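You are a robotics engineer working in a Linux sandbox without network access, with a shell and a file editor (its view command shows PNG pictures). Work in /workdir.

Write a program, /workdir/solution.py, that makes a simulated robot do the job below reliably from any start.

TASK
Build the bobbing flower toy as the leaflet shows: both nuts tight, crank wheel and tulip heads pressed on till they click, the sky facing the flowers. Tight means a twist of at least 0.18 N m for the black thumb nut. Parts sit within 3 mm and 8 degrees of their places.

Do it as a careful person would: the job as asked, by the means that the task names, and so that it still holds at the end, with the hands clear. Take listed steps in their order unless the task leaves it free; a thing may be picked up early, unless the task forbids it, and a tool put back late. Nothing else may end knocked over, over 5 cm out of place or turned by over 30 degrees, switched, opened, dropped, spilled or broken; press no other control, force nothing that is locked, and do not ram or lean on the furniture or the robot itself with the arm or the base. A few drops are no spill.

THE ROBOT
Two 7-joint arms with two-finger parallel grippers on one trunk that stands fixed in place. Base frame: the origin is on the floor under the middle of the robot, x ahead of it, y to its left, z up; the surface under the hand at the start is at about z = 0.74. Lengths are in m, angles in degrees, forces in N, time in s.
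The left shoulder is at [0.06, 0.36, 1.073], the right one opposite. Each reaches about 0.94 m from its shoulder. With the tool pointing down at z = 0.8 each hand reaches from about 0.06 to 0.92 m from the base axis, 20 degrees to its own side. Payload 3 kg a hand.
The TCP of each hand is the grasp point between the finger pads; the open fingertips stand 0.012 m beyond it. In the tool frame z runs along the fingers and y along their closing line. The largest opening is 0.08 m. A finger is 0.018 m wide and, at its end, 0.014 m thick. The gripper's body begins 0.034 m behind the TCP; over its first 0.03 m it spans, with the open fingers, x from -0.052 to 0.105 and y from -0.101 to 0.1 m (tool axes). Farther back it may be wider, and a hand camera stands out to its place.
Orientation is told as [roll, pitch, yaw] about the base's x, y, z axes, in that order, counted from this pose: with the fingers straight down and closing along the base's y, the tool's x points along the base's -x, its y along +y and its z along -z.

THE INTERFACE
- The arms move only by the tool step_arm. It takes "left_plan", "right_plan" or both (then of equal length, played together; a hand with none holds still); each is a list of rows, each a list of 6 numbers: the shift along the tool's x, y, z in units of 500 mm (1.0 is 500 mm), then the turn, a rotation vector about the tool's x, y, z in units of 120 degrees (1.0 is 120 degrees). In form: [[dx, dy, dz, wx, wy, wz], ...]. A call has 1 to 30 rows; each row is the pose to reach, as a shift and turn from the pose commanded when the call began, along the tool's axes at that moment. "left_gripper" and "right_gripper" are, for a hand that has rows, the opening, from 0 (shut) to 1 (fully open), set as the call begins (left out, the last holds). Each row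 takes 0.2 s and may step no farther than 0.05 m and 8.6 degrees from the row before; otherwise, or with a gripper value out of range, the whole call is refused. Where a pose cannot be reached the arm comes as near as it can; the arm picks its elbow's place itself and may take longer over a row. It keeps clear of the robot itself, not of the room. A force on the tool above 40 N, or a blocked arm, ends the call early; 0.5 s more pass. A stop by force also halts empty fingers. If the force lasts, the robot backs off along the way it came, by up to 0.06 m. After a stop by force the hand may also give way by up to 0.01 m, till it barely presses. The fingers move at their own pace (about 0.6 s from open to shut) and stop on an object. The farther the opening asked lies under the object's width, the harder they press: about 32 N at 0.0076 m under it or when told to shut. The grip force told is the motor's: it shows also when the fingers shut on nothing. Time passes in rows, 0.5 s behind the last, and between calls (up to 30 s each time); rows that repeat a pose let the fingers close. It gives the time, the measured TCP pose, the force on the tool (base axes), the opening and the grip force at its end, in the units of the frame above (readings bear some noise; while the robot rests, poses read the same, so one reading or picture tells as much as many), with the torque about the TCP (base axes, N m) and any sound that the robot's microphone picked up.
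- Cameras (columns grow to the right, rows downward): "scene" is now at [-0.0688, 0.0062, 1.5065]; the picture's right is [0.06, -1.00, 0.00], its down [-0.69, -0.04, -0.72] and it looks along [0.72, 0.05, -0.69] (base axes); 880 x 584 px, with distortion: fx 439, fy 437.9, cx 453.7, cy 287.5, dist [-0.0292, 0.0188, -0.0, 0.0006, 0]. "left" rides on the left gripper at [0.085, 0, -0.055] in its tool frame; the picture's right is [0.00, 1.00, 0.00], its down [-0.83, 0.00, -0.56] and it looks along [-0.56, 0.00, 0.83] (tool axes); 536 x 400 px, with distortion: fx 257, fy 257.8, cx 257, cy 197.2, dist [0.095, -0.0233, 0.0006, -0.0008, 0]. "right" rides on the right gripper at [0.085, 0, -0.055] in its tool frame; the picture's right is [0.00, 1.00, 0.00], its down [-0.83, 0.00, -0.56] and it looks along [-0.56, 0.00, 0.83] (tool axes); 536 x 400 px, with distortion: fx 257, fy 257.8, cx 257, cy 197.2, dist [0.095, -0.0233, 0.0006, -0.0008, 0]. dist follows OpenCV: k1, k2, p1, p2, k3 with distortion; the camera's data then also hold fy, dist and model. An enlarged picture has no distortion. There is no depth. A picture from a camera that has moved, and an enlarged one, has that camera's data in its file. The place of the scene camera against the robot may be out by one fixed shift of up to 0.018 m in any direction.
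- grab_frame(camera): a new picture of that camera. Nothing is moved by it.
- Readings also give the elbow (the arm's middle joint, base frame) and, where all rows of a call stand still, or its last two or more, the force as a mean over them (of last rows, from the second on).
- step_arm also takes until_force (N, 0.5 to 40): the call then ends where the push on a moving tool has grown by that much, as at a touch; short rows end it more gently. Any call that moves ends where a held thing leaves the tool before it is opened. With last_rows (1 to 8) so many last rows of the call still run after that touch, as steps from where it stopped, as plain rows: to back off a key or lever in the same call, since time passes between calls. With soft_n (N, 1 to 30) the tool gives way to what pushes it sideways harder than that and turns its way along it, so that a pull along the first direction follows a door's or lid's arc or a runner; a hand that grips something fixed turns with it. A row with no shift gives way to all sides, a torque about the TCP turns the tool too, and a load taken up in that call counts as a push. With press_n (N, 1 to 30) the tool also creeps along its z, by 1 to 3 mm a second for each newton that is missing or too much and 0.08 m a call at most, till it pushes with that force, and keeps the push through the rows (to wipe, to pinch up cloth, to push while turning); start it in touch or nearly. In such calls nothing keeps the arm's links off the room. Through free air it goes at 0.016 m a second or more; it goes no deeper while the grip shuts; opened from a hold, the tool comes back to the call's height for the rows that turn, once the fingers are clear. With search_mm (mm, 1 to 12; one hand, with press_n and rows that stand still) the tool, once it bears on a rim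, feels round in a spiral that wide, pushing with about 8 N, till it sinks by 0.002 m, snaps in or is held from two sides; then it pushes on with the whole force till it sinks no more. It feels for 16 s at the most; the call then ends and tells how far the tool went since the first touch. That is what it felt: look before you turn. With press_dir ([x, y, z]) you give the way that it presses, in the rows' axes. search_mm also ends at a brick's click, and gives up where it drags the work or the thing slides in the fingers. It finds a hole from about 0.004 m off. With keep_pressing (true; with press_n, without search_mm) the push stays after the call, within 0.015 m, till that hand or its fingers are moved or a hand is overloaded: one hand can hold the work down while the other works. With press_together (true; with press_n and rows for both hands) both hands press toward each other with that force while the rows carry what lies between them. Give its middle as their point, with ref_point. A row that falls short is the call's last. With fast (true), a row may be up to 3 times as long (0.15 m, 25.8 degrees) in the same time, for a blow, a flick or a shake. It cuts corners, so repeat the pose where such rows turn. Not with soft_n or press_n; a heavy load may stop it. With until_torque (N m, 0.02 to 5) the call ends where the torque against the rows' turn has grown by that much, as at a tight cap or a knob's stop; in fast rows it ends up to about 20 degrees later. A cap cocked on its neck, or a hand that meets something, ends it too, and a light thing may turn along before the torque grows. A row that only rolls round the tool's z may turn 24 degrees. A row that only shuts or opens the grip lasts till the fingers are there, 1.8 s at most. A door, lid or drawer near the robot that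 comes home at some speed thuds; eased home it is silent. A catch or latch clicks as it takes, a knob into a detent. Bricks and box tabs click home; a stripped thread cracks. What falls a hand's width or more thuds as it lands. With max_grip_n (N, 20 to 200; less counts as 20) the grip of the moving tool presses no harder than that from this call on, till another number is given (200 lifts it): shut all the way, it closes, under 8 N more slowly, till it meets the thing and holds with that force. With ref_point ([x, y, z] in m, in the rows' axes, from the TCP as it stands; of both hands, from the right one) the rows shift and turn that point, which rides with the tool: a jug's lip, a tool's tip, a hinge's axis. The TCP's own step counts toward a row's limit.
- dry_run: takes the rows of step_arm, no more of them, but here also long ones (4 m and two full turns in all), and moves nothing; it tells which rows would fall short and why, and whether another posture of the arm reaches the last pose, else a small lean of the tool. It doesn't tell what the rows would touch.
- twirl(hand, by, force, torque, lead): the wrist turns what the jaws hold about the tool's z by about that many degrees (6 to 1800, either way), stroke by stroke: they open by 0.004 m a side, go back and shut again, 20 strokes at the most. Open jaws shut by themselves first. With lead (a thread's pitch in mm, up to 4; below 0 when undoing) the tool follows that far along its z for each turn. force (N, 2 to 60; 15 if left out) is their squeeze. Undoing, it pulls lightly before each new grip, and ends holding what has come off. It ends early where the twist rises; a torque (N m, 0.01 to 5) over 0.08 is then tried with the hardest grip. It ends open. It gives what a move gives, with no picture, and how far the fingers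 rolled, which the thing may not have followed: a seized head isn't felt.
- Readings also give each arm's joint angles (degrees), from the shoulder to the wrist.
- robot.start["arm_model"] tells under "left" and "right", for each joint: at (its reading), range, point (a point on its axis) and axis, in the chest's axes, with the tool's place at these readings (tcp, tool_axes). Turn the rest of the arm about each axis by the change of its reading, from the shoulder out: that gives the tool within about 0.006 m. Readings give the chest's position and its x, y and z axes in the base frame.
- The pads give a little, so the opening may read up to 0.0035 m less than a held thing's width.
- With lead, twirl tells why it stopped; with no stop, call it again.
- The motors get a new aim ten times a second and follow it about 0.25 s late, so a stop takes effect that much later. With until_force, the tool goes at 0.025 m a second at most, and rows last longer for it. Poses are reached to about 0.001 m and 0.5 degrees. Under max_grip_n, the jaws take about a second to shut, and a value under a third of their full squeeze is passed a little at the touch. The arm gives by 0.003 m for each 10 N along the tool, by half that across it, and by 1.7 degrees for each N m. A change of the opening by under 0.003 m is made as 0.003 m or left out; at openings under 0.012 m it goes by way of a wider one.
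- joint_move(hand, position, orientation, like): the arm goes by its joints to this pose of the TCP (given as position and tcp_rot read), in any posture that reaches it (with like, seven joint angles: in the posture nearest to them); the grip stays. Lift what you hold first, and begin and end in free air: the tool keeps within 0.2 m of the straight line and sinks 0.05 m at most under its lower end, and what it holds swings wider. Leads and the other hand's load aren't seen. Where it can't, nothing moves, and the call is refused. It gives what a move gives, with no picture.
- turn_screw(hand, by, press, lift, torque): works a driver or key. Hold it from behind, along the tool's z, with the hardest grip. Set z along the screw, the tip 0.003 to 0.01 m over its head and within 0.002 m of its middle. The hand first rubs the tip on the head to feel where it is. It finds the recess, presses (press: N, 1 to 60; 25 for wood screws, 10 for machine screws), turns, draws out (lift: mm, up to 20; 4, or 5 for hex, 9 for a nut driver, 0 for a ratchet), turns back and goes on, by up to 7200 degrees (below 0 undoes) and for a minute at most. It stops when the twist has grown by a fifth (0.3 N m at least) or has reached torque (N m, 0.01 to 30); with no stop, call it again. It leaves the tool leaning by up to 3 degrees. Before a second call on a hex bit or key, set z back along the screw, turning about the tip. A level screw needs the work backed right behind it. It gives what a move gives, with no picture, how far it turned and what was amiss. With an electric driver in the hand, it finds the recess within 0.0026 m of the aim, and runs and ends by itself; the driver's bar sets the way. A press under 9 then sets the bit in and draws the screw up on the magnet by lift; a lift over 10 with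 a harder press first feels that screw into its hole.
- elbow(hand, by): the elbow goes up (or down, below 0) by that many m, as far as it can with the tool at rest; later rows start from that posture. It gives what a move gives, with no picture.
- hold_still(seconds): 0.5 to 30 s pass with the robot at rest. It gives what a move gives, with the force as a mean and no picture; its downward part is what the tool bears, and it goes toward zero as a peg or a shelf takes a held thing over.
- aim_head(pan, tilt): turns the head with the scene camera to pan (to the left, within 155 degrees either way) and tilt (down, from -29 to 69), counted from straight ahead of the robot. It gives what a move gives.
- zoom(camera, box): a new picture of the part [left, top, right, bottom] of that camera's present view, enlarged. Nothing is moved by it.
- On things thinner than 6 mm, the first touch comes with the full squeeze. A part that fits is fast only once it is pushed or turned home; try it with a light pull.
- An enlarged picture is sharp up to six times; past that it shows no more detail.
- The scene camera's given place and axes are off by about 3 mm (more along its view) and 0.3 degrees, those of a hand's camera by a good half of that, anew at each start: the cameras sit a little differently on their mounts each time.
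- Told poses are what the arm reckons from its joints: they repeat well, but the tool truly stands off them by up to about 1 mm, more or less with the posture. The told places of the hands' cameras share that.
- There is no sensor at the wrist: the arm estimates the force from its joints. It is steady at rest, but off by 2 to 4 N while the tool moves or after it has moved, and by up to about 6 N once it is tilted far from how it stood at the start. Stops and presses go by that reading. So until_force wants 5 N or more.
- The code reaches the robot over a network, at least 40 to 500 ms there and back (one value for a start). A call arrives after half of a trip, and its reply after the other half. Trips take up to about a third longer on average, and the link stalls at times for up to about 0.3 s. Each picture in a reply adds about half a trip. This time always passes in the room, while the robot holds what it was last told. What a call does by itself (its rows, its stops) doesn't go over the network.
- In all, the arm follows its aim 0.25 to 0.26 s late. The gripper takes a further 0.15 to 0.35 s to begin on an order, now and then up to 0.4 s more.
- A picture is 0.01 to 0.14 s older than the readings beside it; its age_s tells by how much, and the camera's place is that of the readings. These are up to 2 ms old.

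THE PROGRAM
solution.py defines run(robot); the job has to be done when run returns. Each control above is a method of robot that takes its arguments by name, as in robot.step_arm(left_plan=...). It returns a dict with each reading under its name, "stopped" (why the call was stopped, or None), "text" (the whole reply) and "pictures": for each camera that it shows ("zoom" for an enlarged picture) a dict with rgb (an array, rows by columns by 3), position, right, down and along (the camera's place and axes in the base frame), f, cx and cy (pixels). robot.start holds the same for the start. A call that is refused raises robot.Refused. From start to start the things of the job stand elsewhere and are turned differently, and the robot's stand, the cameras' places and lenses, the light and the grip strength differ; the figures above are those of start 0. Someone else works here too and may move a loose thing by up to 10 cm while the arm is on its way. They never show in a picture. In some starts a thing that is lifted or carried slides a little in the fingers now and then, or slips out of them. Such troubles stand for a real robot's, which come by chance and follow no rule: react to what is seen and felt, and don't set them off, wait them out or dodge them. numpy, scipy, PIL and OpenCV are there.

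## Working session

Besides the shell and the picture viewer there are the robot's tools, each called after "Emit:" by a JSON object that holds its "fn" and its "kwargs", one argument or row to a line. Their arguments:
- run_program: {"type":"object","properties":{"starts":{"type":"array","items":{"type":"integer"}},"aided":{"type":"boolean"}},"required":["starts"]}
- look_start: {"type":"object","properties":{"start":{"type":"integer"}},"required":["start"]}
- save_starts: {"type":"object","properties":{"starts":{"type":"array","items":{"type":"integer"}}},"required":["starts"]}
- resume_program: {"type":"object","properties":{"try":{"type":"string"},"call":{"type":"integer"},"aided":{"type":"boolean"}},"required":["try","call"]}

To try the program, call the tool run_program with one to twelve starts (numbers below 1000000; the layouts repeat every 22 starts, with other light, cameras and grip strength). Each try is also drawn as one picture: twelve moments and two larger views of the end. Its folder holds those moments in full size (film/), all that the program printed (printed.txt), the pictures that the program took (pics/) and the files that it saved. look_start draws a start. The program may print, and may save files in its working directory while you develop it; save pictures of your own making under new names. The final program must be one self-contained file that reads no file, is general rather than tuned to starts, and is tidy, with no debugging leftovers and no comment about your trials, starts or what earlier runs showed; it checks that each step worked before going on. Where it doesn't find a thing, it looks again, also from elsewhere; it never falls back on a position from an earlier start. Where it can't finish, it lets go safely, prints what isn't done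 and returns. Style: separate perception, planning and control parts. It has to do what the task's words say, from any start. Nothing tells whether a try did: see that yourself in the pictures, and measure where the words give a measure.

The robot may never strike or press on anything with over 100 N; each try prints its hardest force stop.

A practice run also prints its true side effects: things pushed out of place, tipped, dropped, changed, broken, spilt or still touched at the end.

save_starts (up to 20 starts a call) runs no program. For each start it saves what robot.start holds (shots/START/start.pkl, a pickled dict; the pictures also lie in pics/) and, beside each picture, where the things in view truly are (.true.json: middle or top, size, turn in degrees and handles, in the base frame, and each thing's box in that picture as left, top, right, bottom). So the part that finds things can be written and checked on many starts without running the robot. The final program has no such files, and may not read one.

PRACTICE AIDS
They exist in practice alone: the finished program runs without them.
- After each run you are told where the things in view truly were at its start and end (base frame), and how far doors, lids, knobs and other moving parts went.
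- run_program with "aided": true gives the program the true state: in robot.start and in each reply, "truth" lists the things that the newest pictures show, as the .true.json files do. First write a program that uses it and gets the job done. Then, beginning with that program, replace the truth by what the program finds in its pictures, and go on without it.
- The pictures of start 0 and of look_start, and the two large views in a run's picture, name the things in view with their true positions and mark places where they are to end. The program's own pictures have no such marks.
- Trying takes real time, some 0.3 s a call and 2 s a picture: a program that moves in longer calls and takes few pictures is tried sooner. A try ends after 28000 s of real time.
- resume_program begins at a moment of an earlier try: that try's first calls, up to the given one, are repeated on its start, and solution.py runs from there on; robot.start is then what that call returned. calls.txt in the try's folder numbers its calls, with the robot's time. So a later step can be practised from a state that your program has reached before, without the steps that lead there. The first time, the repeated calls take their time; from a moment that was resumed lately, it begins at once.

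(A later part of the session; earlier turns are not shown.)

Emit:
{"fn": "run_program", "kwargs": {
  "starts": [1,2,3,4,5,6,7,8,9,10,11,12]
}}

```text
start 1: the program ran to its end; ended at 6 s after 4 calls; force stops 0; side effects: none; picture: runs/004_start1/film.png
truly, at the start (base frame, m): crank toy base middle [0.789, 0.051, 0.798], turned -88.0 degrees; blue side wall middle [0.588, 0.389, 0.791], turned -58.0 degrees; blue side wall middle [0.618, 0.34, 0.791], turned -58.0 degrees; camshaft middle [0.671, 0.03, 0.773], turned 103.0 degrees; green deck middle [0.571, 0.092, 0.753], turned -86.0 degrees; medium green stem middle [0.865, -0.309, 0.809], turned -79.0 degrees; leaf pair middle [0.671, -0.159, 0.747], turned -108.0 degrees; long green stem middle [0.848, -0.219, 0.821], turned -79.0 degrees; leaf pair middle [0.656, -0.239, 0.747], turned -67.0 degrees; short green stem middle [0.857, -0.264, 0.798], turned -79.0 degrees; leaf pair middle [0.63, -0.338, 0.747], turned -86.0 degrees; red toadstool middle [0.839, -0.173, 0.784], turned -79.0 degrees; white fence middle [0.809, 0.355, 0.775], turned -106.0 degrees; sky board middle [0.868, 0.337, 0.852], turned -106.0 degrees; black thumb nut middle [0.576, -0.126, 0.748], turned -82.0 degrees; black thumb nut middle [0.589, -0.176, 0.748], turned -61.0 degrees
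truly, at the end (base frame, m): crank toy base middle [0.789, 0.051, 0.798], turned -88.0 degrees; blue side wall middle [0.588, 0.389, 0.791], turned -58.0 degrees; blue side wall middle [0.618, 0.34, 0.791], turned -58.0 degrees; camshaft middle [0.671, 0.03, 0.773], turned 103.0 degrees; green deck middle [0.571, 0.092, 0.753], turned -86.0 degrees; medium green stem middle [0.865, -0.309, 0.809], turned -79.0 degrees; leaf pair middle [0.671, -0.159, 0.747], turned -108.0 degrees; long green stem middle [0.848, -0.219, 0.821], turned -79.0 degrees; leaf pair middle [0.656, -0.239, 0.747], turned -67.0 degrees; short green stem middle [0.857, -0.264, 0.798], turned -79.0 degrees; leaf pair middle [0.63, -0.338, 0.747], turned -86.0 degrees; red toadstool middle [0.839, -0.173, 0.784], turned -79.0 degrees; white fence middle [0.809, 0.355, 0.775], turned -106.0 degrees; sky board middle [0.868, 0.337, 0.852], turned -106.0 degrees; black thumb nut middle [0.576, -0.126, 0.748], turned -82.0 degrees; black thumb nut middle [0.589, -0.176, 0.748], turned -61.0 degrees
time: 3.2
left_position: [0.4503, 0.5504, 1.1]
left_tcp_rot: [-0.1, 0.0, -0.1]
left_contact_force: [-0.3, 0.4, 0.0]
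left_moment: [0.04, -0.1, 0.08]
left_opening: 0.08
left_gripper_force: 0.1
left_joint angles: [-7.0, -22.0, -17.4, 136.3, -7.0, 65.0, -20.3]
left_elbow: [0.012, 0.3791, 1.3951]
right_position: [0.4504, -0.5503, 1.0998]
right_tcp_rot: [0.1, -0.1, 0.1]
right_contact_force: [-2.2, 2.3, -1.4]
right_moment: [-0.22, -0.23, 0.08]
right_opening: 0.08
right_gripper_force: 0.1
right_joint angles: [-1.6, -22.8, -22.3, 136.4, -9.2, 65.1, -18.5]
right_elbow: [0.007, -0.3901, 1.394]
left joints allow a turn about the tool's z of: [230.0, -150.0]
right joints allow a turn about the tool's z of: [150.0, -230.0]
chest position: [-0.0, 0.0001, 1.073]
chest axes: [[1.0, -0.0001, 0.0], [0.0001, 1.0, -0.0001], [0.0, 0.0001, 1.0]]
head pan, tilt: [1.2, 44.0] []
[]

start 2: the program ran to its end; ended at 4 s after 4 calls; force stops 0; side effects: none; picture: runs/004_start2/film.png
truly, at the start (base frame, m): crank toy base middle [0.798, 0.036, 0.798], turned -90.0 degrees; blue side wall middle [0.703, 0.383, 0.791], turned -85.0 degrees; blue side wall middle [0.708, 0.325, 0.791], turned -85.0 degrees; camshaft middle [0.655, 0.039, 0.773], turned 102.0 degrees; green deck middle [0.574, 0.028, 0.753], turned -95.0 degrees; medium green stem middle [0.834, -0.311, 0.809], turned -106.0 degrees; leaf pair middle [0.665, -0.14, 0.747], turned -101.0 degrees; long green stem middle [0.861, -0.223, 0.821], turned -106.0 degrees; leaf pair middle [0.654, -0.253, 0.747], turned -58.0 degrees; short green stem middle [0.847, -0.267, 0.798], turned -106.0 degrees; leaf pair middle [0.611, -0.323, 0.747], turned -89.0 degrees; red toadstool middle [0.874, -0.179, 0.784], turned -106.0 degrees; white fence middle [0.859, 0.311, 0.775], turned -78.0 degrees; sky board middle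 [0.919, 0.324, 0.852], turned -78.0 degrees; black thumb nut middle [0.608, -0.141, 0.748], turned -72.0 degrees; black thumb nut middle [0.553, -0.206, 0.748], turned -111.0 degrees
truly, at the end (base frame, m): crank toy base middle [0.798, 0.036, 0.798], turned -90.0 degrees; blue side wall middle [0.703, 0.383, 0.791], turned -85.0 degrees; blue side wall middle [0.708, 0.325, 0.791], turned -85.0 degrees; camshaft middle [0.655, 0.039, 0.773], turned 102.0 degrees; green deck middle [0.574, 0.028, 0.753], turned -95.0 degrees; medium green stem middle [0.834, -0.311, 0.809], turned -106.0 degrees; leaf pair middle [0.665, -0.14, 0.747], turned -101.0 degrees; long green stem middle [0.861, -0.223, 0.821], turned -106.0 degrees; leaf pair middle [0.654, -0.253, 0.747], turned -58.0 degrees; short green stem middle [0.847, -0.267, 0.798], turned -106.0 degrees; leaf pair middle [0.611, -0.323, 0.747], turned -89.0 degrees; red toadstool middle [0.874, -0.179, 0.784], turned -106.0 degrees; white fence middle [0.859, 0.311, 0.775], turned -78.0 degrees; sky board middle [0.919, 0.324, 0.852], turned -78.0 degrees; black thumb nut middle [0.608, -0.141, 0.748], turned -72.0 degrees; black thumb nut middle [0.553, -0.206, 0.748], turned -111.0 degrees
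time: 3.0
left_position: [0.4496, 0.5498, 1.1005]
left_tcp_rot: [-0.1, 0.0, 0.0]
left_contact_force: [0.5, 0.2, 1.4]
left_moment: [0.28, -0.05, 0.02]
left_opening: 0.08
left_gripper_force: 0.0
left_joint angles: [-10.9, -21.7, -13.8, 136.4, -5.5, 64.9, -21.4]
left_elbow: [0.0139, 0.371, 1.3959]
right_position: [0.4496, -0.5508, 1.1002]
right_tcp_rot: [0.2, -0.1, 0.0]
right_contact_force: [2.0, 2.0, -1.0]
right_moment: [-0.05, 0.39, -0.08]
right_opening: 0.08
right_gripper_force: 0.1
right_joint angles: [-7.5, -22.1, -17.0, 136.4, -6.8, 65.0, -20.5]
right_elbow: [0.0121, -0.3781, 1.395]
left joints allow a turn about the tool's z of: [230.0, -150.0]
right joints allow a turn about the tool's z of: [150.0, -230.0]
chest position: [0.0001, -0.0, 1.073]
chest axes: [[1.0, 0.0, -0.0001], [0.0, 1.0, 0.0001], [0.0001, -0.0001, 1.0]]
head pan, tilt: [-7.4, 33.9] []
[]

start 3: the program ran to its end; ended at 5 s after 4 calls; force stops 0; side effects: none; picture: runs/004_start3/film.png
truly, at the start (base frame, m): crank toy base middle [0.803, 0.027, 0.798], turned -81.0 degrees; blue side wall middle [0.679, 0.408, 0.791], turned -102.0 degrees; blue side wall middle [0.667, 0.351, 0.791], turned -102.0 degrees; camshaft middle [0.659, 0.028, 0.773], turned 93.0 degrees; green deck middle [0.567, 0.082, 0.753], turned -94.0 degrees; medium green stem middle [0.838, -0.321, 0.809], turned -90.0 degrees; leaf pair middle [0.672, -0.15, 0.747], turned -127.0 degrees; long green stem middle [0.838, -0.229, 0.821], turned -90.0 degrees; leaf pair middle [0.623, -0.249, 0.747], turned -63.0 degrees; short green stem middle [0.838, -0.275, 0.798], turned -90.0 degrees; leaf pair middle [0.682, -0.235, 0.747], turned -94.0 degrees; red toadstool middle [0.838, -0.183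, 0.784], turned -90.0 degrees; white fence middle [0.826, 0.336, 0.775], turned -102.0 degrees; sky board middle [0.887, 0.323, 0.852], turned -102.0 degrees; black thumb nut middle [0.616, -0.154, 0.748], turned -100.0 degrees; black thumb nut middle [0.564, -0.132, 0.748], turned -92.0 degrees
truly, at the end (base frame, m): crank toy base middle [0.803, 0.027, 0.798], turned -81.0 degrees; blue side wall middle [0.679, 0.408, 0.791], turned -102.0 degrees; blue side wall middle [0.667, 0.351, 0.791], turned -102.0 degrees; camshaft middle [0.659, 0.028, 0.773], turned 93.0 degrees; green deck middle [0.567, 0.082, 0.753], turned -94.0 degrees; medium green stem middle [0.838, -0.321, 0.809], turned -90.0 degrees; leaf pair middle [0.672, -0.15, 0.747], turned -127.0 degrees; long green stem middle [0.838, -0.229, 0.821], turned -90.0 degrees; leaf pair middle [0.623, -0.249, 0.747], turned -63.0 degrees; short green stem middle [0.838, -0.275, 0.798], turned -90.0 degrees; leaf pair middle [0.682, -0.235, 0.747], turned -94.0 degrees; red toadstool middle [0.838, -0.183, 0.784], turned -90.0 degrees; white fence middle [0.826, 0.336, 0.775], turned -102.0 degrees; sky board middle [0.887, 0.323, 0.852], turned -102.0 degrees; black thumb nut middle [0.616, -0.154, 0.748], turned -100.0 degrees; black thumb nut middle [0.564, -0.132, 0.748], turned -92.0 degrees
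time: 3.0
left_position: [0.45, 0.55, 1.1003]
left_tcp_rot: [-0.1, 0.0, -0.1]
left_contact_force: [-1.0, -0.4, 0.3]
left_moment: [0.0, -0.24, -0.14]
left_opening: 0.0799
left_gripper_force: 0.0
left_joint angles: [-10.9, -21.7, -13.8, 136.4, -5.5, 64.8, -21.5]
left_elbow: [0.0151, 0.3711, 1.396]
right_position: [0.4491, -0.5504, 1.0994]
right_tcp_rot: [0.1, -0.1, 0.0]
right_contact_force: [3.7, 0.1, 0.5]
right_moment: [-0.05, 0.32, -0.05]
right_opening: 0.0799
right_gripper_force: 0.0
right_joint angles: [-5.9, -22.3, -18.5, 136.5, -7.5, 64.9, -19.9]
right_elbow: [0.01, -0.3812, 1.3951]
left joints allow a turn about the tool's z of: [230.0, -150.0]
right joints allow a turn about the tool's z of: [150.0, -230.0]
chest position: [-0.0001, -0.0001, 1.073]
chest axes: [[1.0, 0.0, -0.0001], [0.0, 1.0, 0.0001], [0.0001, -0.0001, 1.0]]
head pan, tilt: [4.1, 43.5] []
[]

start 4: the program ran to its end; ended at 4 s after 4 calls; force stops 0; side effects: none; picture: runs/004_start4/film.png
truly, at the start (base frame, m): crank toy base middle [0.793, 0.02, 0.798], turned -93.0 degrees; blue side wall middle [0.679, 0.39, 0.791], turned -75.0 degrees; blue side wall middle [0.694, 0.334, 0.791], turned -75.0 degrees; camshaft middle [0.672, 0.051, 0.773], turned 101.0 degrees; green deck middle [0.592, 0.027, 0.753], turned -92.0 degrees; medium green stem middle [0.822, -0.319, 0.809], turned -93.0 degrees; leaf pair middle [0.655, -0.168, 0.747], turned -134.0 degrees; long green stem middle [0.826, -0.227, 0.821], turned -93.0 degrees; leaf pair middle [0.683, -0.235, 0.747], turned -70.0 degrees; short green stem middle [0.824, -0.273, 0.798], turned -93.0 degrees; leaf pair middle [0.627, -0.332, 0.747], turned -52.0 degrees; red toadstool middle [0.828,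 -0.181, 0.784], turned -93.0 degrees; white fence middle [0.853, 0.35, 0.775], turned -71.0 degrees; sky board middle [0.912, 0.37, 0.852], turned -71.0 degrees; black thumb nut middle [0.548, -0.139, 0.748], turned -98.0 degrees; black thumb nut middle [0.627, -0.24, 0.748], turned -108.0 degrees
truly, at the end (base frame, m): crank toy base middle [0.793, 0.02, 0.798], turned -93.0 degrees; blue side wall middle [0.679, 0.39, 0.791], turned -75.0 degrees; blue side wall middle [0.694, 0.334, 0.791], turned -75.0 degrees; camshaft middle [0.672, 0.051, 0.773], turned 101.0 degrees; green deck middle [0.592, 0.027, 0.753], turned -92.0 degrees; medium green stem middle [0.822, -0.319, 0.809], turned -93.0 degrees; leaf pair middle [0.655, -0.168, 0.747], turned -134.0 degrees; long green stem middle [0.826, -0.227, 0.821], turned -93.0 degrees; leaf pair middle [0.683, -0.235, 0.747], turned -70.0 degrees; short green stem middle [0.824, -0.273, 0.798], turned -93.0 degrees; leaf pair middle [0.627, -0.332, 0.747], turned -52.0 degrees; red toadstool middle [0.828, -0.181, 0.784], turned -93.0 degrees; white fence middle [0.853, 0.35, 0.775], turned -71.0 degrees; sky board middle [0.912, 0.37, 0.852], turned -71.0 degrees; black thumb nut middle [0.548, -0.139, 0.748], turned -98.0 degrees; black thumb nut middle [0.627, -0.24, 0.748], turned -108.0 degrees
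time: 3.0
left_position: [0.4496, 0.5498, 1.1001]
left_tcp_rot: [-0.1, 0.0, -0.1]
left_contact_force: [1.2, -2.0, 1.4]
left_moment: [0.35, 0.03, 0.09]
left_opening: 0.0799
left_gripper_force: 0.0
left_joint angles: [-12.2, -21.7, -12.6, 136.5, -5.0, 64.8, -21.9]
left_elbow: [0.0149, 0.3689, 1.396]
right_position: [0.4505, -0.5502, 1.1]
right_tcp_rot: [0.2, 0.0, 0.1]
right_contact_force: [1.3, 0.0, 0.2]
right_moment: [0.07, 0.11, -0.05]
right_opening: 0.0799
right_gripper_force: 0.0
right_joint angles: [-5.0, -22.2, -19.2, 136.3, -7.7, 65.1, -19.7]
right_elbow: [0.01, -0.3829, 1.3953]
left joints allow a turn about the tool's z of: [230.0, -150.0]
right joints allow a turn about the tool's z of: [150.0, -230.0]
chest position: [0.0, 0.0, 1.073]
chest axes: [[1.0, 0.0, -0.0001], [0.0, 1.0, -0.0001], [0.0001, 0.0001, 1.0]]
head pan, tilt: [-0.9, 43.7] []
[]

start 5: the program ran to its end; ended at 5 s after 4 calls; force stops 0; side effects: none; picture: runs/004_start5/film.png
truly, at the start (base frame, m): crank toy base middle [0.814, 0.054, 0.798], turned -94.0 degrees; blue side wall middle [0.63, 0.381, 0.791], turned -98.0 degrees; blue side wall middle [0.621, 0.324, 0.791], turned -98.0 degrees; camshaft middle [0.677, 0.07, 0.773], turned 101.0 degrees; green deck middle [0.582, 0.08, 0.753], turned -83.0 degrees; medium green stem middle [0.84, -0.297, 0.809], turned -92.0 degrees; leaf pair middle [0.698, -0.141, 0.747], turned -107.0 degrees; long green stem middle [0.843, -0.205, 0.821], turned -92.0 degrees; leaf pair middle [0.659, -0.227, 0.747], turned -85.0 degrees; short green stem middle [0.841, -0.251, 0.798], turned -92.0 degrees; leaf pair middle [0.684, -0.363, 0.747], turned -34.0 degrees; red toadstool middle [0.844, -0.159, 0.784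], turned -92.0 degrees; white fence middle [0.817, 0.333, 0.775], turned -88.0 degrees; sky board middle [0.88, 0.335, 0.852], turned -88.0 degrees; black thumb nut middle [0.592, -0.092, 0.748], turned -57.0 degrees; black thumb nut middle [0.617, -0.193, 0.748], turned -81.0 degrees
truly, at the end (base frame, m): crank toy base middle [0.814, 0.054, 0.798], turned -94.0 degrees; blue side wall middle [0.63, 0.381, 0.791], turned -98.0 degrees; blue side wall middle [0.621, 0.324, 0.791], turned -98.0 degrees; camshaft middle [0.677, 0.07, 0.773], turned 101.0 degrees; green deck middle [0.582, 0.08, 0.753], turned -83.0 degrees; medium green stem middle [0.84, -0.297, 0.809], turned -92.0 degrees; leaf pair middle [0.698, -0.141, 0.747], turned -107.0 degrees; long green stem middle [0.843, -0.205, 0.821], turned -92.0 degrees; leaf pair middle [0.659, -0.227, 0.747], turned -85.0 degrees; short green stem middle [0.841, -0.251, 0.798], turned -92.0 degrees; leaf pair middle [0.684, -0.363, 0.747], turned -34.0 degrees; red toadstool middle [0.844, -0.159, 0.784], turned -92.0 degrees; white fence middle [0.817, 0.333, 0.775], turned -88.0 degrees; sky board middle [0.88, 0.335, 0.852], turned -88.0 degrees; black thumb nut middle [0.592, -0.092, 0.748], turned -57.0 degrees; black thumb nut middle [0.617, -0.193, 0.748], turned -81.0 degrees
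time: 3.1
left_position: [0.4504, 0.5499, 1.1001]
left_tcp_rot: [-0.1, 0.1, -0.1]
left_contact_force: [2.2, -0.2, 2.5]
left_moment: [0.04, 0.3, 0.02]
left_opening: 0.0799
left_gripper_force: 0.1
left_joint angles: [-11.9, -21.5, -12.9, 136.3, -5.2, 65.0, -21.8]
left_elbow: [0.0159, 0.3701, 1.3959]
right_position: [0.4498, -0.5502, 1.1004]
right_tcp_rot: [0.1, 0.1, 0.0]
right_contact_force: [1.1, 0.0, 0.5]
right_moment: [0.05, 0.29, 0.05]
right_opening: 0.0799
right_gripper_force: 0.1
right_joint angles: [-4.1, -22.4, -20.0, 136.2, -8.1, 65.3, -19.3]
right_elbow: [0.0089, -0.385, 1.3951]
left joints allow a turn about the tool's z of: [230.0, -150.0]
right joints allow a turn about the tool's z of: [150.0, -230.0]
chest position: [0.0001, 0.0001, 1.073]
chest axes: [[1.0, 0.0, -0.0001], [0.0, 1.0, -0.0001], [0.0001, 0.0001, 1.0]]
head pan, tilt: [5.9, 43.9] []
[]

start 6: the program ran to its end; ended at 5 s after 4 calls; force stops 0; side effects: none; picture: runs/004_start6/film.png
truly, at the start (base frame, m): crank toy base middle [0.812, 0.073, 0.798], turned -83.0 degrees; blue side wall middle [0.636, 0.364, 0.791], turned -93.0 degrees; blue side wall middle [0.633, 0.306, 0.791], turned -93.0 degrees; camshaft middle [0.663, 0.025, 0.773], turned 101.0 degrees; green deck middle [0.583, 0.064, 0.753], turned -84.0 degrees; medium green stem middle [0.835, -0.331, 0.809], turned -121.0 degrees; leaf pair middle [0.688, -0.171, 0.747], turned -114.0 degrees; long green stem middle [0.882, -0.252, 0.821], turned -121.0 degrees; leaf pair middle [0.579, -0.22, 0.747], turned -90.0 degrees; short green stem middle [0.859, -0.291, 0.798], turned -121.0 degrees; leaf pair middle [0.6, -0.294, 0.747], turned -44.0 degrees; red toadstool middle [0.906,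 -0.213, 0.784], turned -121.0 degrees; white fence middle [0.826, 0.361, 0.775], turned -72.0 degrees; sky board middle [0.885, 0.38, 0.852], turned -72.0 degrees; black thumb nut middle [0.553, -0.125, 0.748], turned -117.0 degrees; black thumb nut middle [0.621, -0.165, 0.748], turned -73.0 degrees
truly, at the end (base frame, m): crank toy base middle [0.812, 0.073, 0.798], turned -83.0 degrees; blue side wall middle [0.636, 0.364, 0.791], turned -93.0 degrees; blue side wall middle [0.633, 0.306, 0.791], turned -93.0 degrees; camshaft middle [0.663, 0.025, 0.773], turned 101.0 degrees; green deck middle [0.583, 0.064, 0.753], turned -84.0 degrees; medium green stem middle [0.835, -0.331, 0.809], turned -121.0 degrees; leaf pair middle [0.688, -0.171, 0.747], turned -114.0 degrees; long green stem middle [0.882, -0.252, 0.821], turned -121.0 degrees; leaf pair middle [0.579, -0.22, 0.747], turned -90.0 degrees; short green stem middle [0.859, -0.291, 0.798], turned -121.0 degrees; leaf pair middle [0.6, -0.294, 0.747], turned -44.0 degrees; red toadstool middle [0.906, -0.213, 0.784], turned -121.0 degrees; white fence middle [0.826, 0.361, 0.775], turned -72.0 degrees; sky board middle [0.885, 0.38, 0.852], turned -72.0 degrees; black thumb nut middle [0.553, -0.125, 0.748], turned -117.0 degrees; black thumb nut middle [0.621, -0.165, 0.748], turned -73.0 degrees
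time: 3.1
left_position: [0.4501, 0.5506, 1.0996]
left_tcp_rot: [-0.1, 0.0, -0.1]
left_contact_force: [0.3, 0.0, -0.6]
left_moment: [0.06, 0.11, 0.05]
left_opening: 0.0799
left_gripper_force: 0.1
left_joint angles: [-8.2, -21.8, -16.3, 136.3, -6.5, 64.9, -20.7]
left_elbow: [0.0131, 0.3771, 1.396]
right_position: [0.4493, -0.5498, 1.1006]
right_tcp_rot: [0.2, 0.2, 0.0]
right_contact_force: [1.8, -0.4, -0.9]
right_moment: [0.13, 0.16, -0.07]
right_opening: 0.0799
right_gripper_force: 0.1
right_joint angles: [-3.1, -22.6, -20.8, 136.2, -8.5, 65.5, -18.9]
right_elbow: [0.008, -0.387, 1.394]
left joints allow a turn about the tool's z of: [230.0, -150.0]
right joints allow a turn about the tool's z of: [150.0, -230.0]
chest position: [0.0002, 0.0, 1.073]
chest axes: [[1.0, 0.0, 0.0], [0.0, 1.0, -0.0001], [0.0, 0.0001, 1.0]]
head pan, tilt: [1.7, 42.8] []
[]

start 7: the program ran to its end; ended at 5 s after 4 calls; force stops 0; side effects: none; picture: runs/004_start7/film.png
truly, at the start (base frame, m): crank toy base middle [0.815, 0.05, 0.798], turned -98.0 degrees; blue side wall middle [0.6, 0.372, 0.791], turned -68.0 degrees; blue side wall middle [0.621, 0.318, 0.791], turned -68.0 degrees; camshaft middle [0.684, 0.069, 0.773], turned 100.0 degrees; green deck middle [0.563, 0.069, 0.753], turned -91.0 degrees; medium green stem middle [0.863, -0.315, 0.809], turned -83.0 degrees; leaf pair middle [0.615, -0.102, 0.747], turned -112.0 degrees; long green stem middle [0.852, -0.224, 0.821], turned -83.0 degrees; leaf pair middle [0.601, -0.251, 0.747], turned -90.0 degrees; short green stem middle [0.858, -0.27, 0.798], turned -83.0 degrees; leaf pair middle [0.591, -0.324, 0.747], turned -29.0 degrees; red toadstool middle [0.847, -0.178, 0.784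], turned -83.0 degrees; white fence middle [0.827, 0.37, 0.775], turned -107.0 degrees; sky board middle [0.886, 0.351, 0.852], turned -107.0 degrees; black thumb nut middle [0.684, -0.097, 0.748], turned -105.0 degrees; black thumb nut middle [0.633, -0.171, 0.748], turned -92.0 degrees
truly, at the end (base frame, m): crank toy base middle [0.815, 0.05, 0.798], turned -98.0 degrees; blue side wall middle [0.6, 0.372, 0.791], turned -68.0 degrees; blue side wall middle [0.621, 0.318, 0.791], turned -68.0 degrees; camshaft middle [0.684, 0.069, 0.773], turned 100.0 degrees; green deck middle [0.563, 0.069, 0.753], turned -91.0 degrees; medium green stem middle [0.863, -0.315, 0.809], turned -83.0 degrees; leaf pair middle [0.615, -0.102, 0.747], turned -112.0 degrees; long green stem middle [0.852, -0.224, 0.821], turned -83.0 degrees; leaf pair middle [0.601, -0.251, 0.747], turned -90.0 degrees; short green stem middle [0.858, -0.27, 0.798], turned -83.0 degrees; leaf pair middle [0.591, -0.324, 0.747], turned -29.0 degrees; red toadstool middle [0.847, -0.178, 0.784], turned -83.0 degrees; white fence middle [0.827, 0.37, 0.775], turned -107.0 degrees; sky board middle [0.886, 0.351, 0.852], turned -107.0 degrees; black thumb nut middle [0.684, -0.097, 0.748], turned -105.0 degrees; black thumb nut middle [0.633, -0.171, 0.748], turned -92.0 degrees
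time: 3.0
left_position: [0.45, 0.5506, 1.1002]
left_tcp_rot: [-0.1, 0.0, -0.1]
left_contact_force: [2.2, -0.9, 0.2]
left_moment: [0.28, -0.05, -0.25]
left_opening: 0.0801
left_gripper_force: 0.0
left_joint angles: [-10.2, -21.7, -14.5, 136.3, -5.8, 64.9, -21.3]
left_elbow: [0.014, 0.3731, 1.3959]
right_position: [0.4493, -0.5508, 1.0999]
right_tcp_rot: [0.2, 0.0, 0.1]
right_contact_force: [-1.2, 2.4, 0.3]
right_moment: [-0.31, -0.1, -0.08]
right_opening: 0.0801
right_gripper_force: 0.0
right_joint angles: [4.3, -23.9, -27.6, 136.2, -11.7, 65.7, -16.5]
right_elbow: [0.0019, -0.4031, 1.3919]
left joints allow a turn about the tool's z of: [230.0, -150.0]
right joints allow a turn about the tool's z of: [140.0, -230.0]
chest position: [-0.0003, 0.0001, 1.073]
chest axes: [[1.0, 0.0, 0.0], [0.0, 1.0, -0.0001], [0.0, 0.0001, 1.0]]
head pan, tilt: [3.1, 43.4] []
[]

start 8: the program ran to its end; ended at 5 s after 4 calls; force stops 0; side effects: none; picture: runs/004_start8/film.png
truly, at the start (base frame, m): crank toy base middle [0.816, 0.042, 0.798], turned -83.0 degrees; blue side wall middle [0.686, 0.428, 0.791], turned -68.0 degrees; blue side wall middle [0.708, 0.374, 0.791], turned -68.0 degrees; camshaft middle [0.662, 0.08, 0.773], turned 97.0 degrees; green deck middle [0.566, 0.116, 0.753], turned -91.0 degrees; medium green stem middle [0.827, -0.343, 0.809], turned -93.0 degrees; leaf pair middle [0.633, -0.181, 0.747], turned -109.0 degrees; long green stem middle [0.832, -0.251, 0.821], turned -93.0 degrees; leaf pair middle [0.68, -0.22, 0.747], turned -80.0 degrees; short green stem middle [0.829, -0.297, 0.798], turned -93.0 degrees; leaf pair middle [0.62, -0.349, 0.747], turned -50.0 degrees; red toadstool middle [0.835, -0.205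, 0.784], turned -93.0 degrees; white fence middle [0.852, 0.313, 0.775], turned -93.0 degrees; sky board middle [0.914, 0.31, 0.852], turned -93.0 degrees; black thumb nut middle [0.634, -0.102, 0.748], turned -87.0 degrees; black thumb nut middle [0.581, -0.2, 0.748], turned -118.0 degrees
truly, at the end (base frame, m): crank toy base middle [0.816, 0.042, 0.798], turned -83.0 degrees; blue side wall middle [0.686, 0.428, 0.791], turned -68.0 degrees; blue side wall middle [0.708, 0.374, 0.791], turned -68.0 degrees; camshaft middle [0.662, 0.08, 0.773], turned 97.0 degrees; green deck middle [0.566, 0.116, 0.753], turned -91.0 degrees; medium green stem middle [0.827, -0.343, 0.809], turned -93.0 degrees; leaf pair middle [0.633, -0.181, 0.747], turned -109.0 degrees; long green stem middle [0.832, -0.251, 0.821], turned -93.0 degrees; leaf pair middle [0.68, -0.22, 0.747], turned -80.0 degrees; short green stem middle [0.829, -0.297, 0.798], turned -93.0 degrees; leaf pair middle [0.62, -0.349, 0.747], turned -50.0 degrees; red toadstool middle [0.835, -0.205, 0.784], turned -93.0 degrees; white fence middle [0.852, 0.313, 0.775], turned -93.0 degrees; sky board middle [0.914, 0.31, 0.852], turned -93.0 degrees; black thumb nut middle [0.634, -0.102, 0.748], turned -87.0 degrees; black thumb nut middle [0.581, -0.2, 0.748], turned -118.0 degrees
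time: 3.2
left_position: [0.4498, 0.5505, 1.1002]
left_tcp_rot: [0.0, -0.1, -0.1]
left_contact_force: [1.2, -2.3, 0.6]
left_moment: [0.32, -0.06, 0.09]
left_opening: 0.0799
left_gripper_force: 0.0
left_joint angles: [-8.4, -21.9, -16.1, 136.4, -6.5, 64.8, -20.7]
left_elbow: [0.013, 0.3759, 1.396]
right_position: [0.4494, -0.5504, 1.0995]
right_tcp_rot: [0.1, 0.0, 0.0]
right_contact_force: [1.0, 0.8, -1.1]
right_moment: [-0.09, 0.06, -0.11]
right_opening: 0.0799
right_gripper_force: 0.1
right_joint angles: [1.0, -23.2, -24.6, 136.3, -10.4, 65.4, -17.5]
right_elbow: [0.005, -0.395, 1.393]
left joints allow a turn about the tool's z of: [230.0, -150.0]
right joints allow a turn about the tool's z of: [140.0, -230.0]
chest position: [-0.0002, -0.0001, 1.0728]
chest axes: [[1.0, 0.0, 0.0001], [0.0, 1.0, 0.0], [-0.0001, 0.0, 1.0]]
head pan, tilt: [1.6, 43.4] []
[]

start 9: the program ran to its end; ended at 4 s after 4 calls; force stops 0; side effects: none; picture: runs/004_start9/film.png
truly, at the start (base frame, m): crank toy base middle [0.807, 0.042, 0.798], turned -91.0 degrees; blue side wall middle [0.664, 0.384, 0.791], turned -85.0 degrees; blue side wall middle [0.668, 0.326, 0.791], turned -85.0 degrees; camshaft middle [0.675, 0.051, 0.773], turned 92.0 degrees; green deck middle [0.575, 0.038, 0.753], turned -96.0 degrees; medium green stem middle [0.84, -0.347, 0.809], turned -86.0 degrees; leaf pair middle [0.649, -0.152, 0.747], turned -106.0 degrees; long green stem middle [0.833, -0.255, 0.821], turned -86.0 degrees; leaf pair middle [0.622, -0.251, 0.747], turned -98.0 degrees; short green stem middle [0.837, -0.301, 0.798], turned -86.0 degrees; leaf pair middle [0.695, -0.282, 0.747], turned -45.0 degrees; red toadstool middle [0.83, -0.209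, 0.784], turned -86.0 degrees; white fence middle [0.835, 0.306, 0.775], turned -57.0 degrees; sky board middle [0.887, 0.34, 0.852], turned -57.0 degrees; black thumb nut middle [0.556, -0.154, 0.748], turned -111.0 degrees; black thumb nut middle [0.738, -0.166, 0.748], turned -67.0 degrees
truly, at the end (base frame, m): crank toy base middle [0.807, 0.042, 0.798], turned -91.0 degrees; blue side wall middle [0.664, 0.384, 0.791], turned -85.0 degrees; blue side wall middle [0.668, 0.326, 0.791], turned -85.0 degrees; camshaft middle [0.675, 0.051, 0.773], turned 92.0 degrees; green deck middle [0.575, 0.038, 0.753], turned -96.0 degrees; medium green stem middle [0.84, -0.347, 0.809], turned -86.0 degrees; leaf pair middle [0.649, -0.152, 0.747], turned -106.0 degrees; long green stem middle [0.833, -0.255, 0.821], turned -86.0 degrees; leaf pair middle [0.622, -0.251, 0.747], turned -98.0 degrees; short green stem middle [0.837, -0.301, 0.798], turned -86.0 degrees; leaf pair middle [0.695, -0.282, 0.747], turned -45.0 degrees; red toadstool middle [0.83, -0.209, 0.784], turned -86.0 degrees; white fence middle [0.835, 0.306, 0.775], turned -57.0 degrees; sky board middle [0.887, 0.34, 0.852], turned -57.0 degrees; black thumb nut middle [0.556, -0.154, 0.748], turned -111.0 degrees; black thumb nut middle [0.738, -0.166, 0.748], turned -67.0 degrees
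time: 3.0
left_position: [0.4497, 0.5505, 1.1004]
left_tcp_rot: [-0.1, 0.0, 0.0]
left_contact_force: [0.1, 0.8, 1.0]
left_moment: [-0.01, -0.01, 0.03]
left_opening: 0.0799
left_gripper_force: 0.0
left_joint angles: [-9.1, -21.9, -15.5, 136.3, -6.2, 65.0, -20.9]
left_elbow: [0.013, 0.3751, 1.3959]
right_position: [0.4499, -0.5498, 1.0997]
right_tcp_rot: [0.1, -0.1, 0.1]
right_contact_force: [2.3, 0.8, -0.2]
right_moment: [-0.08, 0.22, 0.05]
right_opening: 0.0799
right_gripper_force: 0.1
right_joint angles: [-7.5, -22.0, -16.9, 136.5, -6.8, 64.8, -20.4]
right_elbow: [0.0119, -0.378, 1.3961]
left joints allow a turn about the tool's z of: [230.0, -150.0]
right joints allow a turn about the tool's z of: [150.0, -230.0]
chest position: [-0.0002, -0.0001, 1.0731]
chest axes: [[1.0, 0.0, 0.0], [0.0, 1.0, 0.0], [0.0, 0.0, 1.0]]
head pan, tilt: [2.1, 43.4] []
[]

start 10: the program ran to its end; ended at 5 s after 4 calls; force stops 0; side effects: none; picture: runs/004_start10/film.png
truly, at the start (base frame, m): crank toy base middle [0.786, 0.044, 0.798], turned -91.0 degrees; blue side wall middle [0.573, 0.367, 0.791], turned -80.0 degrees; blue side wall middle [0.583, 0.31, 0.791], turned -80.0 degrees; camshaft middle [0.663, 0.043, 0.773], turned 100.0 degrees; green deck middle [0.59, 0.045, 0.753], turned -88.0 degrees; medium green stem middle [0.83, -0.317, 0.809], turned -89.0 degrees; leaf pair middle [0.685, -0.148, 0.747], turned -88.0 degrees; long green stem middle [0.827, -0.225, 0.821], turned -89.0 degrees; leaf pair middle [0.66, -0.249, 0.747], turned -52.0 degrees; short green stem middle [0.829, -0.271, 0.798], turned -89.0 degrees; leaf pair middle [0.588, -0.284, 0.747], turned -51.0 degrees; red toadstool middle [0.826, -0.179, 0.784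], turned -89.0 degrees; white fence middle [0.895, 0.253, 0.775], turned -90.0 degrees; sky board middle [0.958, 0.254, 0.852], turned -90.0 degrees; black thumb nut middle [0.609, -0.138, 0.748], turned -114.0 degrees; black thumb nut middle [0.6, -0.192, 0.748], turned -108.0 degrees
truly, at the end (base frame, m): crank toy base middle [0.786, 0.044, 0.798], turned -91.0 degrees; blue side wall middle [0.573, 0.367, 0.791], turned -80.0 degrees; blue side wall middle [0.583, 0.31, 0.791], turned -80.0 degrees; camshaft middle [0.663, 0.043, 0.773], turned 100.0 degrees; green deck middle [0.59, 0.045, 0.753], turned -88.0 degrees; medium green stem middle [0.83, -0.317, 0.809], turned -89.0 degrees; leaf pair middle [0.685, -0.148, 0.747], turned -88.0 degrees; long green stem middle [0.827, -0.225, 0.821], turned -89.0 degrees; leaf pair middle [0.66, -0.249, 0.747], turned -52.0 degrees; short green stem middle [0.829, -0.271, 0.798], turned -89.0 degrees; leaf pair middle [0.588, -0.284, 0.747], turned -51.0 degrees; red toadstool middle [0.826, -0.179, 0.784], turned -89.0 degrees; white fence middle [0.895, 0.253, 0.775], turned -90.0 degrees; sky board middle [0.958, 0.254, 0.852], turned -90.0 degrees; black thumb nut middle [0.609, -0.138, 0.748], turned -114.0 degrees; black thumb nut middle [0.6, -0.192, 0.748], turned -108.0 degrees
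time: 3.2
left_position: [0.4499, 0.5501, 1.1004]
left_tcp_rot: [-0.1, 0.0, -0.1]
left_contact_force: [-0.5, -0.4, -0.8]
left_moment: [-0.03, -0.22, 0.09]
left_opening: 0.0802
left_gripper_force: 0.1
left_joint angles: [-4.6, -22.3, -19.5, 136.2, -8.0, 65.2, -19.5]
left_elbow: [0.0099, 0.3841, 1.3949]
right_position: [0.4496, -0.5501, 1.0997]
right_tcp_rot: [0.1, 0.0, 0.0]
right_contact_force: [-0.3, 0.6, -1.1]
right_moment: [0.01, -0.11, -0.11]
right_opening: 0.0802
right_gripper_force: 0.1
right_joint angles: [-3.1, -22.6, -20.9, 136.4, -8.6, 65.1, -18.9]
right_elbow: [0.008, -0.3869, 1.394]
left joints allow a turn about the tool's z of: [230.0, -150.0]
right joints allow a turn about the tool's z of: [150.0, -230.0]
chest position: [0.0, -0.0, 1.073]
chest axes: [[1.0, 0.0, 0.0], [0.0, 1.0, 0.0], [0.0, 0.0, 1.0]]
head pan, tilt: [5.4, 44.1] []
[]

start 11: the program ran to its end; ended at 6 s after 4 calls; force stops 0; side effects: none; picture: runs/004_start11/film.png
truly, at the start (base frame, m): crank toy base middle [0.787, 0.04, 0.798], turned -94.0 degrees; blue side wall middle [0.662, 0.355, 0.791], turned -125.0 degrees; blue side wall middle [0.629, 0.307, 0.791], turned -125.0 degrees; camshaft middle [0.663, 0.043, 0.773], turned 100.0 degrees; green deck middle [0.577, 0.037, 0.753], turned -99.0 degrees; medium green stem middle [0.838, -0.347, 0.809], turned -90.0 degrees; leaf pair middle [0.649, -0.15, 0.747], turned -135.0 degrees; long green stem middle [0.838, -0.255, 0.821], turned -90.0 degrees; leaf pair middle [0.608, -0.244, 0.747], turned -71.0 degrees; short green stem middle [0.838, -0.301, 0.798], turned -90.0 degrees; leaf pair middle [0.696, -0.277, 0.747], turned -46.0 degrees; red toadstool middle [0.838, -0.209, 0.784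], turned -90.0 degrees; white fence middle [0.856, 0.351, 0.775], turned -58.0 degrees; sky board middle [0.908, 0.384, 0.852], turned -58.0 degrees; black thumb nut middle [0.558, -0.142, 0.748], turned -87.0 degrees; black thumb nut middle [0.553, -0.213, 0.748], turned -99.0 degrees
truly, at the end (base frame, m): crank toy base middle [0.787, 0.04, 0.798], turned -94.0 degrees; blue side wall middle [0.662, 0.355, 0.791], turned -125.0 degrees; blue side wall middle [0.629, 0.307, 0.791], turned -125.0 degrees; camshaft middle [0.663, 0.043, 0.773], turned 100.0 degrees; green deck middle [0.577, 0.037, 0.753], turned -99.0 degrees; medium green stem middle [0.838, -0.347, 0.809], turned -90.0 degrees; leaf pair middle [0.649, -0.15, 0.747], turned -135.0 degrees; long green stem middle [0.838, -0.255, 0.821], turned -90.0 degrees; leaf pair middle [0.608, -0.244, 0.747], turned -71.0 degrees; short green stem middle [0.838, -0.301, 0.798], turned -90.0 degrees; leaf pair middle [0.696, -0.277, 0.747], turned -46.0 degrees; red toadstool middle [0.838, -0.209, 0.784], turned -90.0 degrees; white fence middle [0.856, 0.351, 0.775], turned -58.0 degrees; sky board middle [0.908, 0.384, 0.852], turned -58.0 degrees; black thumb nut middle [0.558, -0.142, 0.748], turned -87.0 degrees; black thumb nut middle [0.553, -0.213, 0.748], turned -99.0 degrees
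time: 3.1
left_position: [0.4496, 0.5506, 1.0998]
left_tcp_rot: [-0.1, 0.0, 0.0]
left_contact_force: [-1.6, 0.1, 2.3]
left_moment: [0.1, -0.33, 0.14]
left_opening: 0.08
left_gripper_force: 0.1
left_joint angles: [-7.5, -22.0, -16.9, 136.3, -6.8, 65.0, -20.5]
left_elbow: [0.0119, 0.3779, 1.396]
right_position: [0.4496, -0.5496, 1.1002]
right_tcp_rot: [0.1, -0.1, 0.1]
right_contact_force: [-0.6, 2.1, 0.3]
right_moment: [-0.21, -0.09, -0.1]
right_opening: 0.08
right_gripper_force: 0.1
right_joint angles: [-6.9, -22.2, -17.5, 136.4, -7.0, 65.0, -20.2]
right_elbow: [0.011, -0.3789, 1.3952]
left joints allow a turn about the tool's z of: [230.0, -150.0]
right joints allow a turn about the tool's z of: [150.0, -230.0]
chest position: [-0.0, 0.0, 1.073]
chest axes: [[1.0, 0.0, 0.0], [0.0, 1.0, 0.0], [0.0, 0.0, 1.0]]
head pan, tilt: [6.4, 44.4] []
[]

start 12: the program ran to its end; ended at 7 s after 4 calls; force stops 0; side effects: none; picture: runs/004_start12/film.png
truly, at the start (base frame, m): crank toy base middle [0.814, 0.049, 0.798], turned -93.0 degrees; blue side wall middle [0.588, 0.348, 0.791], turned -78.0 degrees; blue side wall middle [0.6, 0.291, 0.791], turned -78.0 degrees; camshaft middle [0.677, 0.038, 0.773], turned 102.0 degrees; green deck middle [0.579, 0.031, 0.753], turned -83.0 degrees; medium green stem middle [0.874, -0.346, 0.809], turned -77.0 degrees; leaf pair middle [0.711, -0.158, 0.747], turned -92.0 degrees; long green stem middle [0.853, -0.257, 0.821], turned -77.0 degrees; leaf pair middle [0.672, -0.237, 0.747], turned -88.0 degrees; short green stem middle [0.863, -0.302, 0.798], turned -77.0 degrees; leaf pair middle [0.576, -0.291, 0.747], turned -96.0 degrees; red toadstool middle [0.842, -0.212, 0.784], turned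 -77.0 degrees; white fence middle [0.846, 0.373, 0.775], turned -75.0 degrees; sky board middle [0.906, 0.389, 0.852], turned -75.0 degrees; black thumb nut middle [0.573, -0.134, 0.748], turned -119.0 degrees; black thumb nut middle [0.608, -0.225, 0.748], turned -91.0 degrees
truly, at the end (base frame, m): crank toy base middle [0.814, 0.049, 0.798], turned -93.0 degrees; blue side wall middle [0.588, 0.348, 0.791], turned -78.0 degrees; blue side wall middle [0.6, 0.291, 0.791], turned -78.0 degrees; camshaft middle [0.677, 0.038, 0.773], turned 102.0 degrees; green deck middle [0.579, 0.031, 0.753], turned -83.0 degrees; medium green stem middle [0.874, -0.346, 0.809], turned -77.0 degrees; leaf pair middle [0.711, -0.158, 0.747], turned -92.0 degrees; long green stem middle [0.853, -0.257, 0.821], turned -77.0 degrees; leaf pair middle [0.672, -0.237, 0.747], turned -88.0 degrees; short green stem middle [0.863, -0.302, 0.798], turned -77.0 degrees; leaf pair middle [0.576, -0.291, 0.747], turned -96.0 degrees; red toadstool middle [0.842, -0.212, 0.784], turned -77.0 degrees; white fence middle [0.846, 0.373, 0.775], turned -75.0 degrees; sky board middle [0.906, 0.389, 0.852], turned -75.0 degrees; black thumb nut middle [0.573, -0.134, 0.748], turned -119.0 degrees; black thumb nut middle [0.608, -0.225, 0.748], turned -91.0 degrees
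time: 3.9
left_position: [0.4499, 0.5504, 1.1004]
left_tcp_rot: [0.0, 0.0, 0.0]
left_contact_force: [0.1, -1.0, -0.2]
left_moment: [0.07, -0.07, 0.09]
left_opening: 0.08
left_gripper_force: 0.0
left_joint angles: [-9.0, -21.9, -15.6, 136.4, -6.3, 64.9, -20.8]
left_elbow: [0.013, 0.375, 1.396]
right_position: [0.4499, -0.5496, 1.1005]
right_tcp_rot: [0.0, 0.0, 0.0]
right_contact_force: [-0.2, 0.4, -1.4]
right_moment: [0.12, -0.11, -0.14]
right_opening: 0.08
right_gripper_force: 0.0
right_joint angles: [-3.8, -22.5, -20.2, 136.3, -8.4, 65.2, -19.0]
right_elbow: [0.009, -0.3851, 1.3951]
left joints allow a turn about the tool's z of: [230.0, -150.0]
right joints allow a turn about the tool's z of: [150.0, -230.0]
chest position: [-0.0001, -0.0001, 1.073]
chest axes: [[1.0, 0.0, 0.0], [0.0, 1.0, 0.0], [0.0, 0.0, 1.0]]
head pan, tilt: [1.1, 43.1] []
[]
```

```bash
cd /workdir; mkdir -p tools; cat > tools/mont.py <<'EOF'
import sys
from PIL import Image
def mont(fs,out,cols=2,scale=1.0,crop=None,rot=False):
    ims=[Image.open(f).convert('RGB') if isinstance(f,str) else f for f in fs]
    if crop: ims=[im.crop(crop) for im in ims]
    if rot: ims=[im.rotate(180) for im in ims]
    ims=[im.resize((int(im.size[0]*scale),int(im.size[1]*scale)),Image.LANCZOS) for im in ims]
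    w=max(i.size[0] for i in ims);h=max(i.size[1] for i in ims)
    W=Image.new('RGB',(cols*w,((len(ims)+cols-1)//cols)*h))
    for i,im in enumerate(ims): W.paste(im,((i%cols)*w,(i//cols)*h))
    W.save(out)
if __name__=='__main__':
    mont(sys.argv[4:],sys.argv[1],int(sys.argv[2]),float(sys.argv[3]))
EOF
ls runs/004_start1/pics; python3 -c "
import sys; sys.path.insert(0,'tools')
from mont import mont
import glob
mont([sorted(glob.glob(f'runs/004_start{s}/pics/*zoom.png'))[0] for s in range(1,13)],'pics/a.png',4,0.62,crop=(60,150,820,520))"
```

```text
000_left.json
000_left.png
000_right.json
000_right.png
000_scene.json
000_scene.png
003_scene.json
003_scene.png
004_zoom.json
004_zoom.png
```

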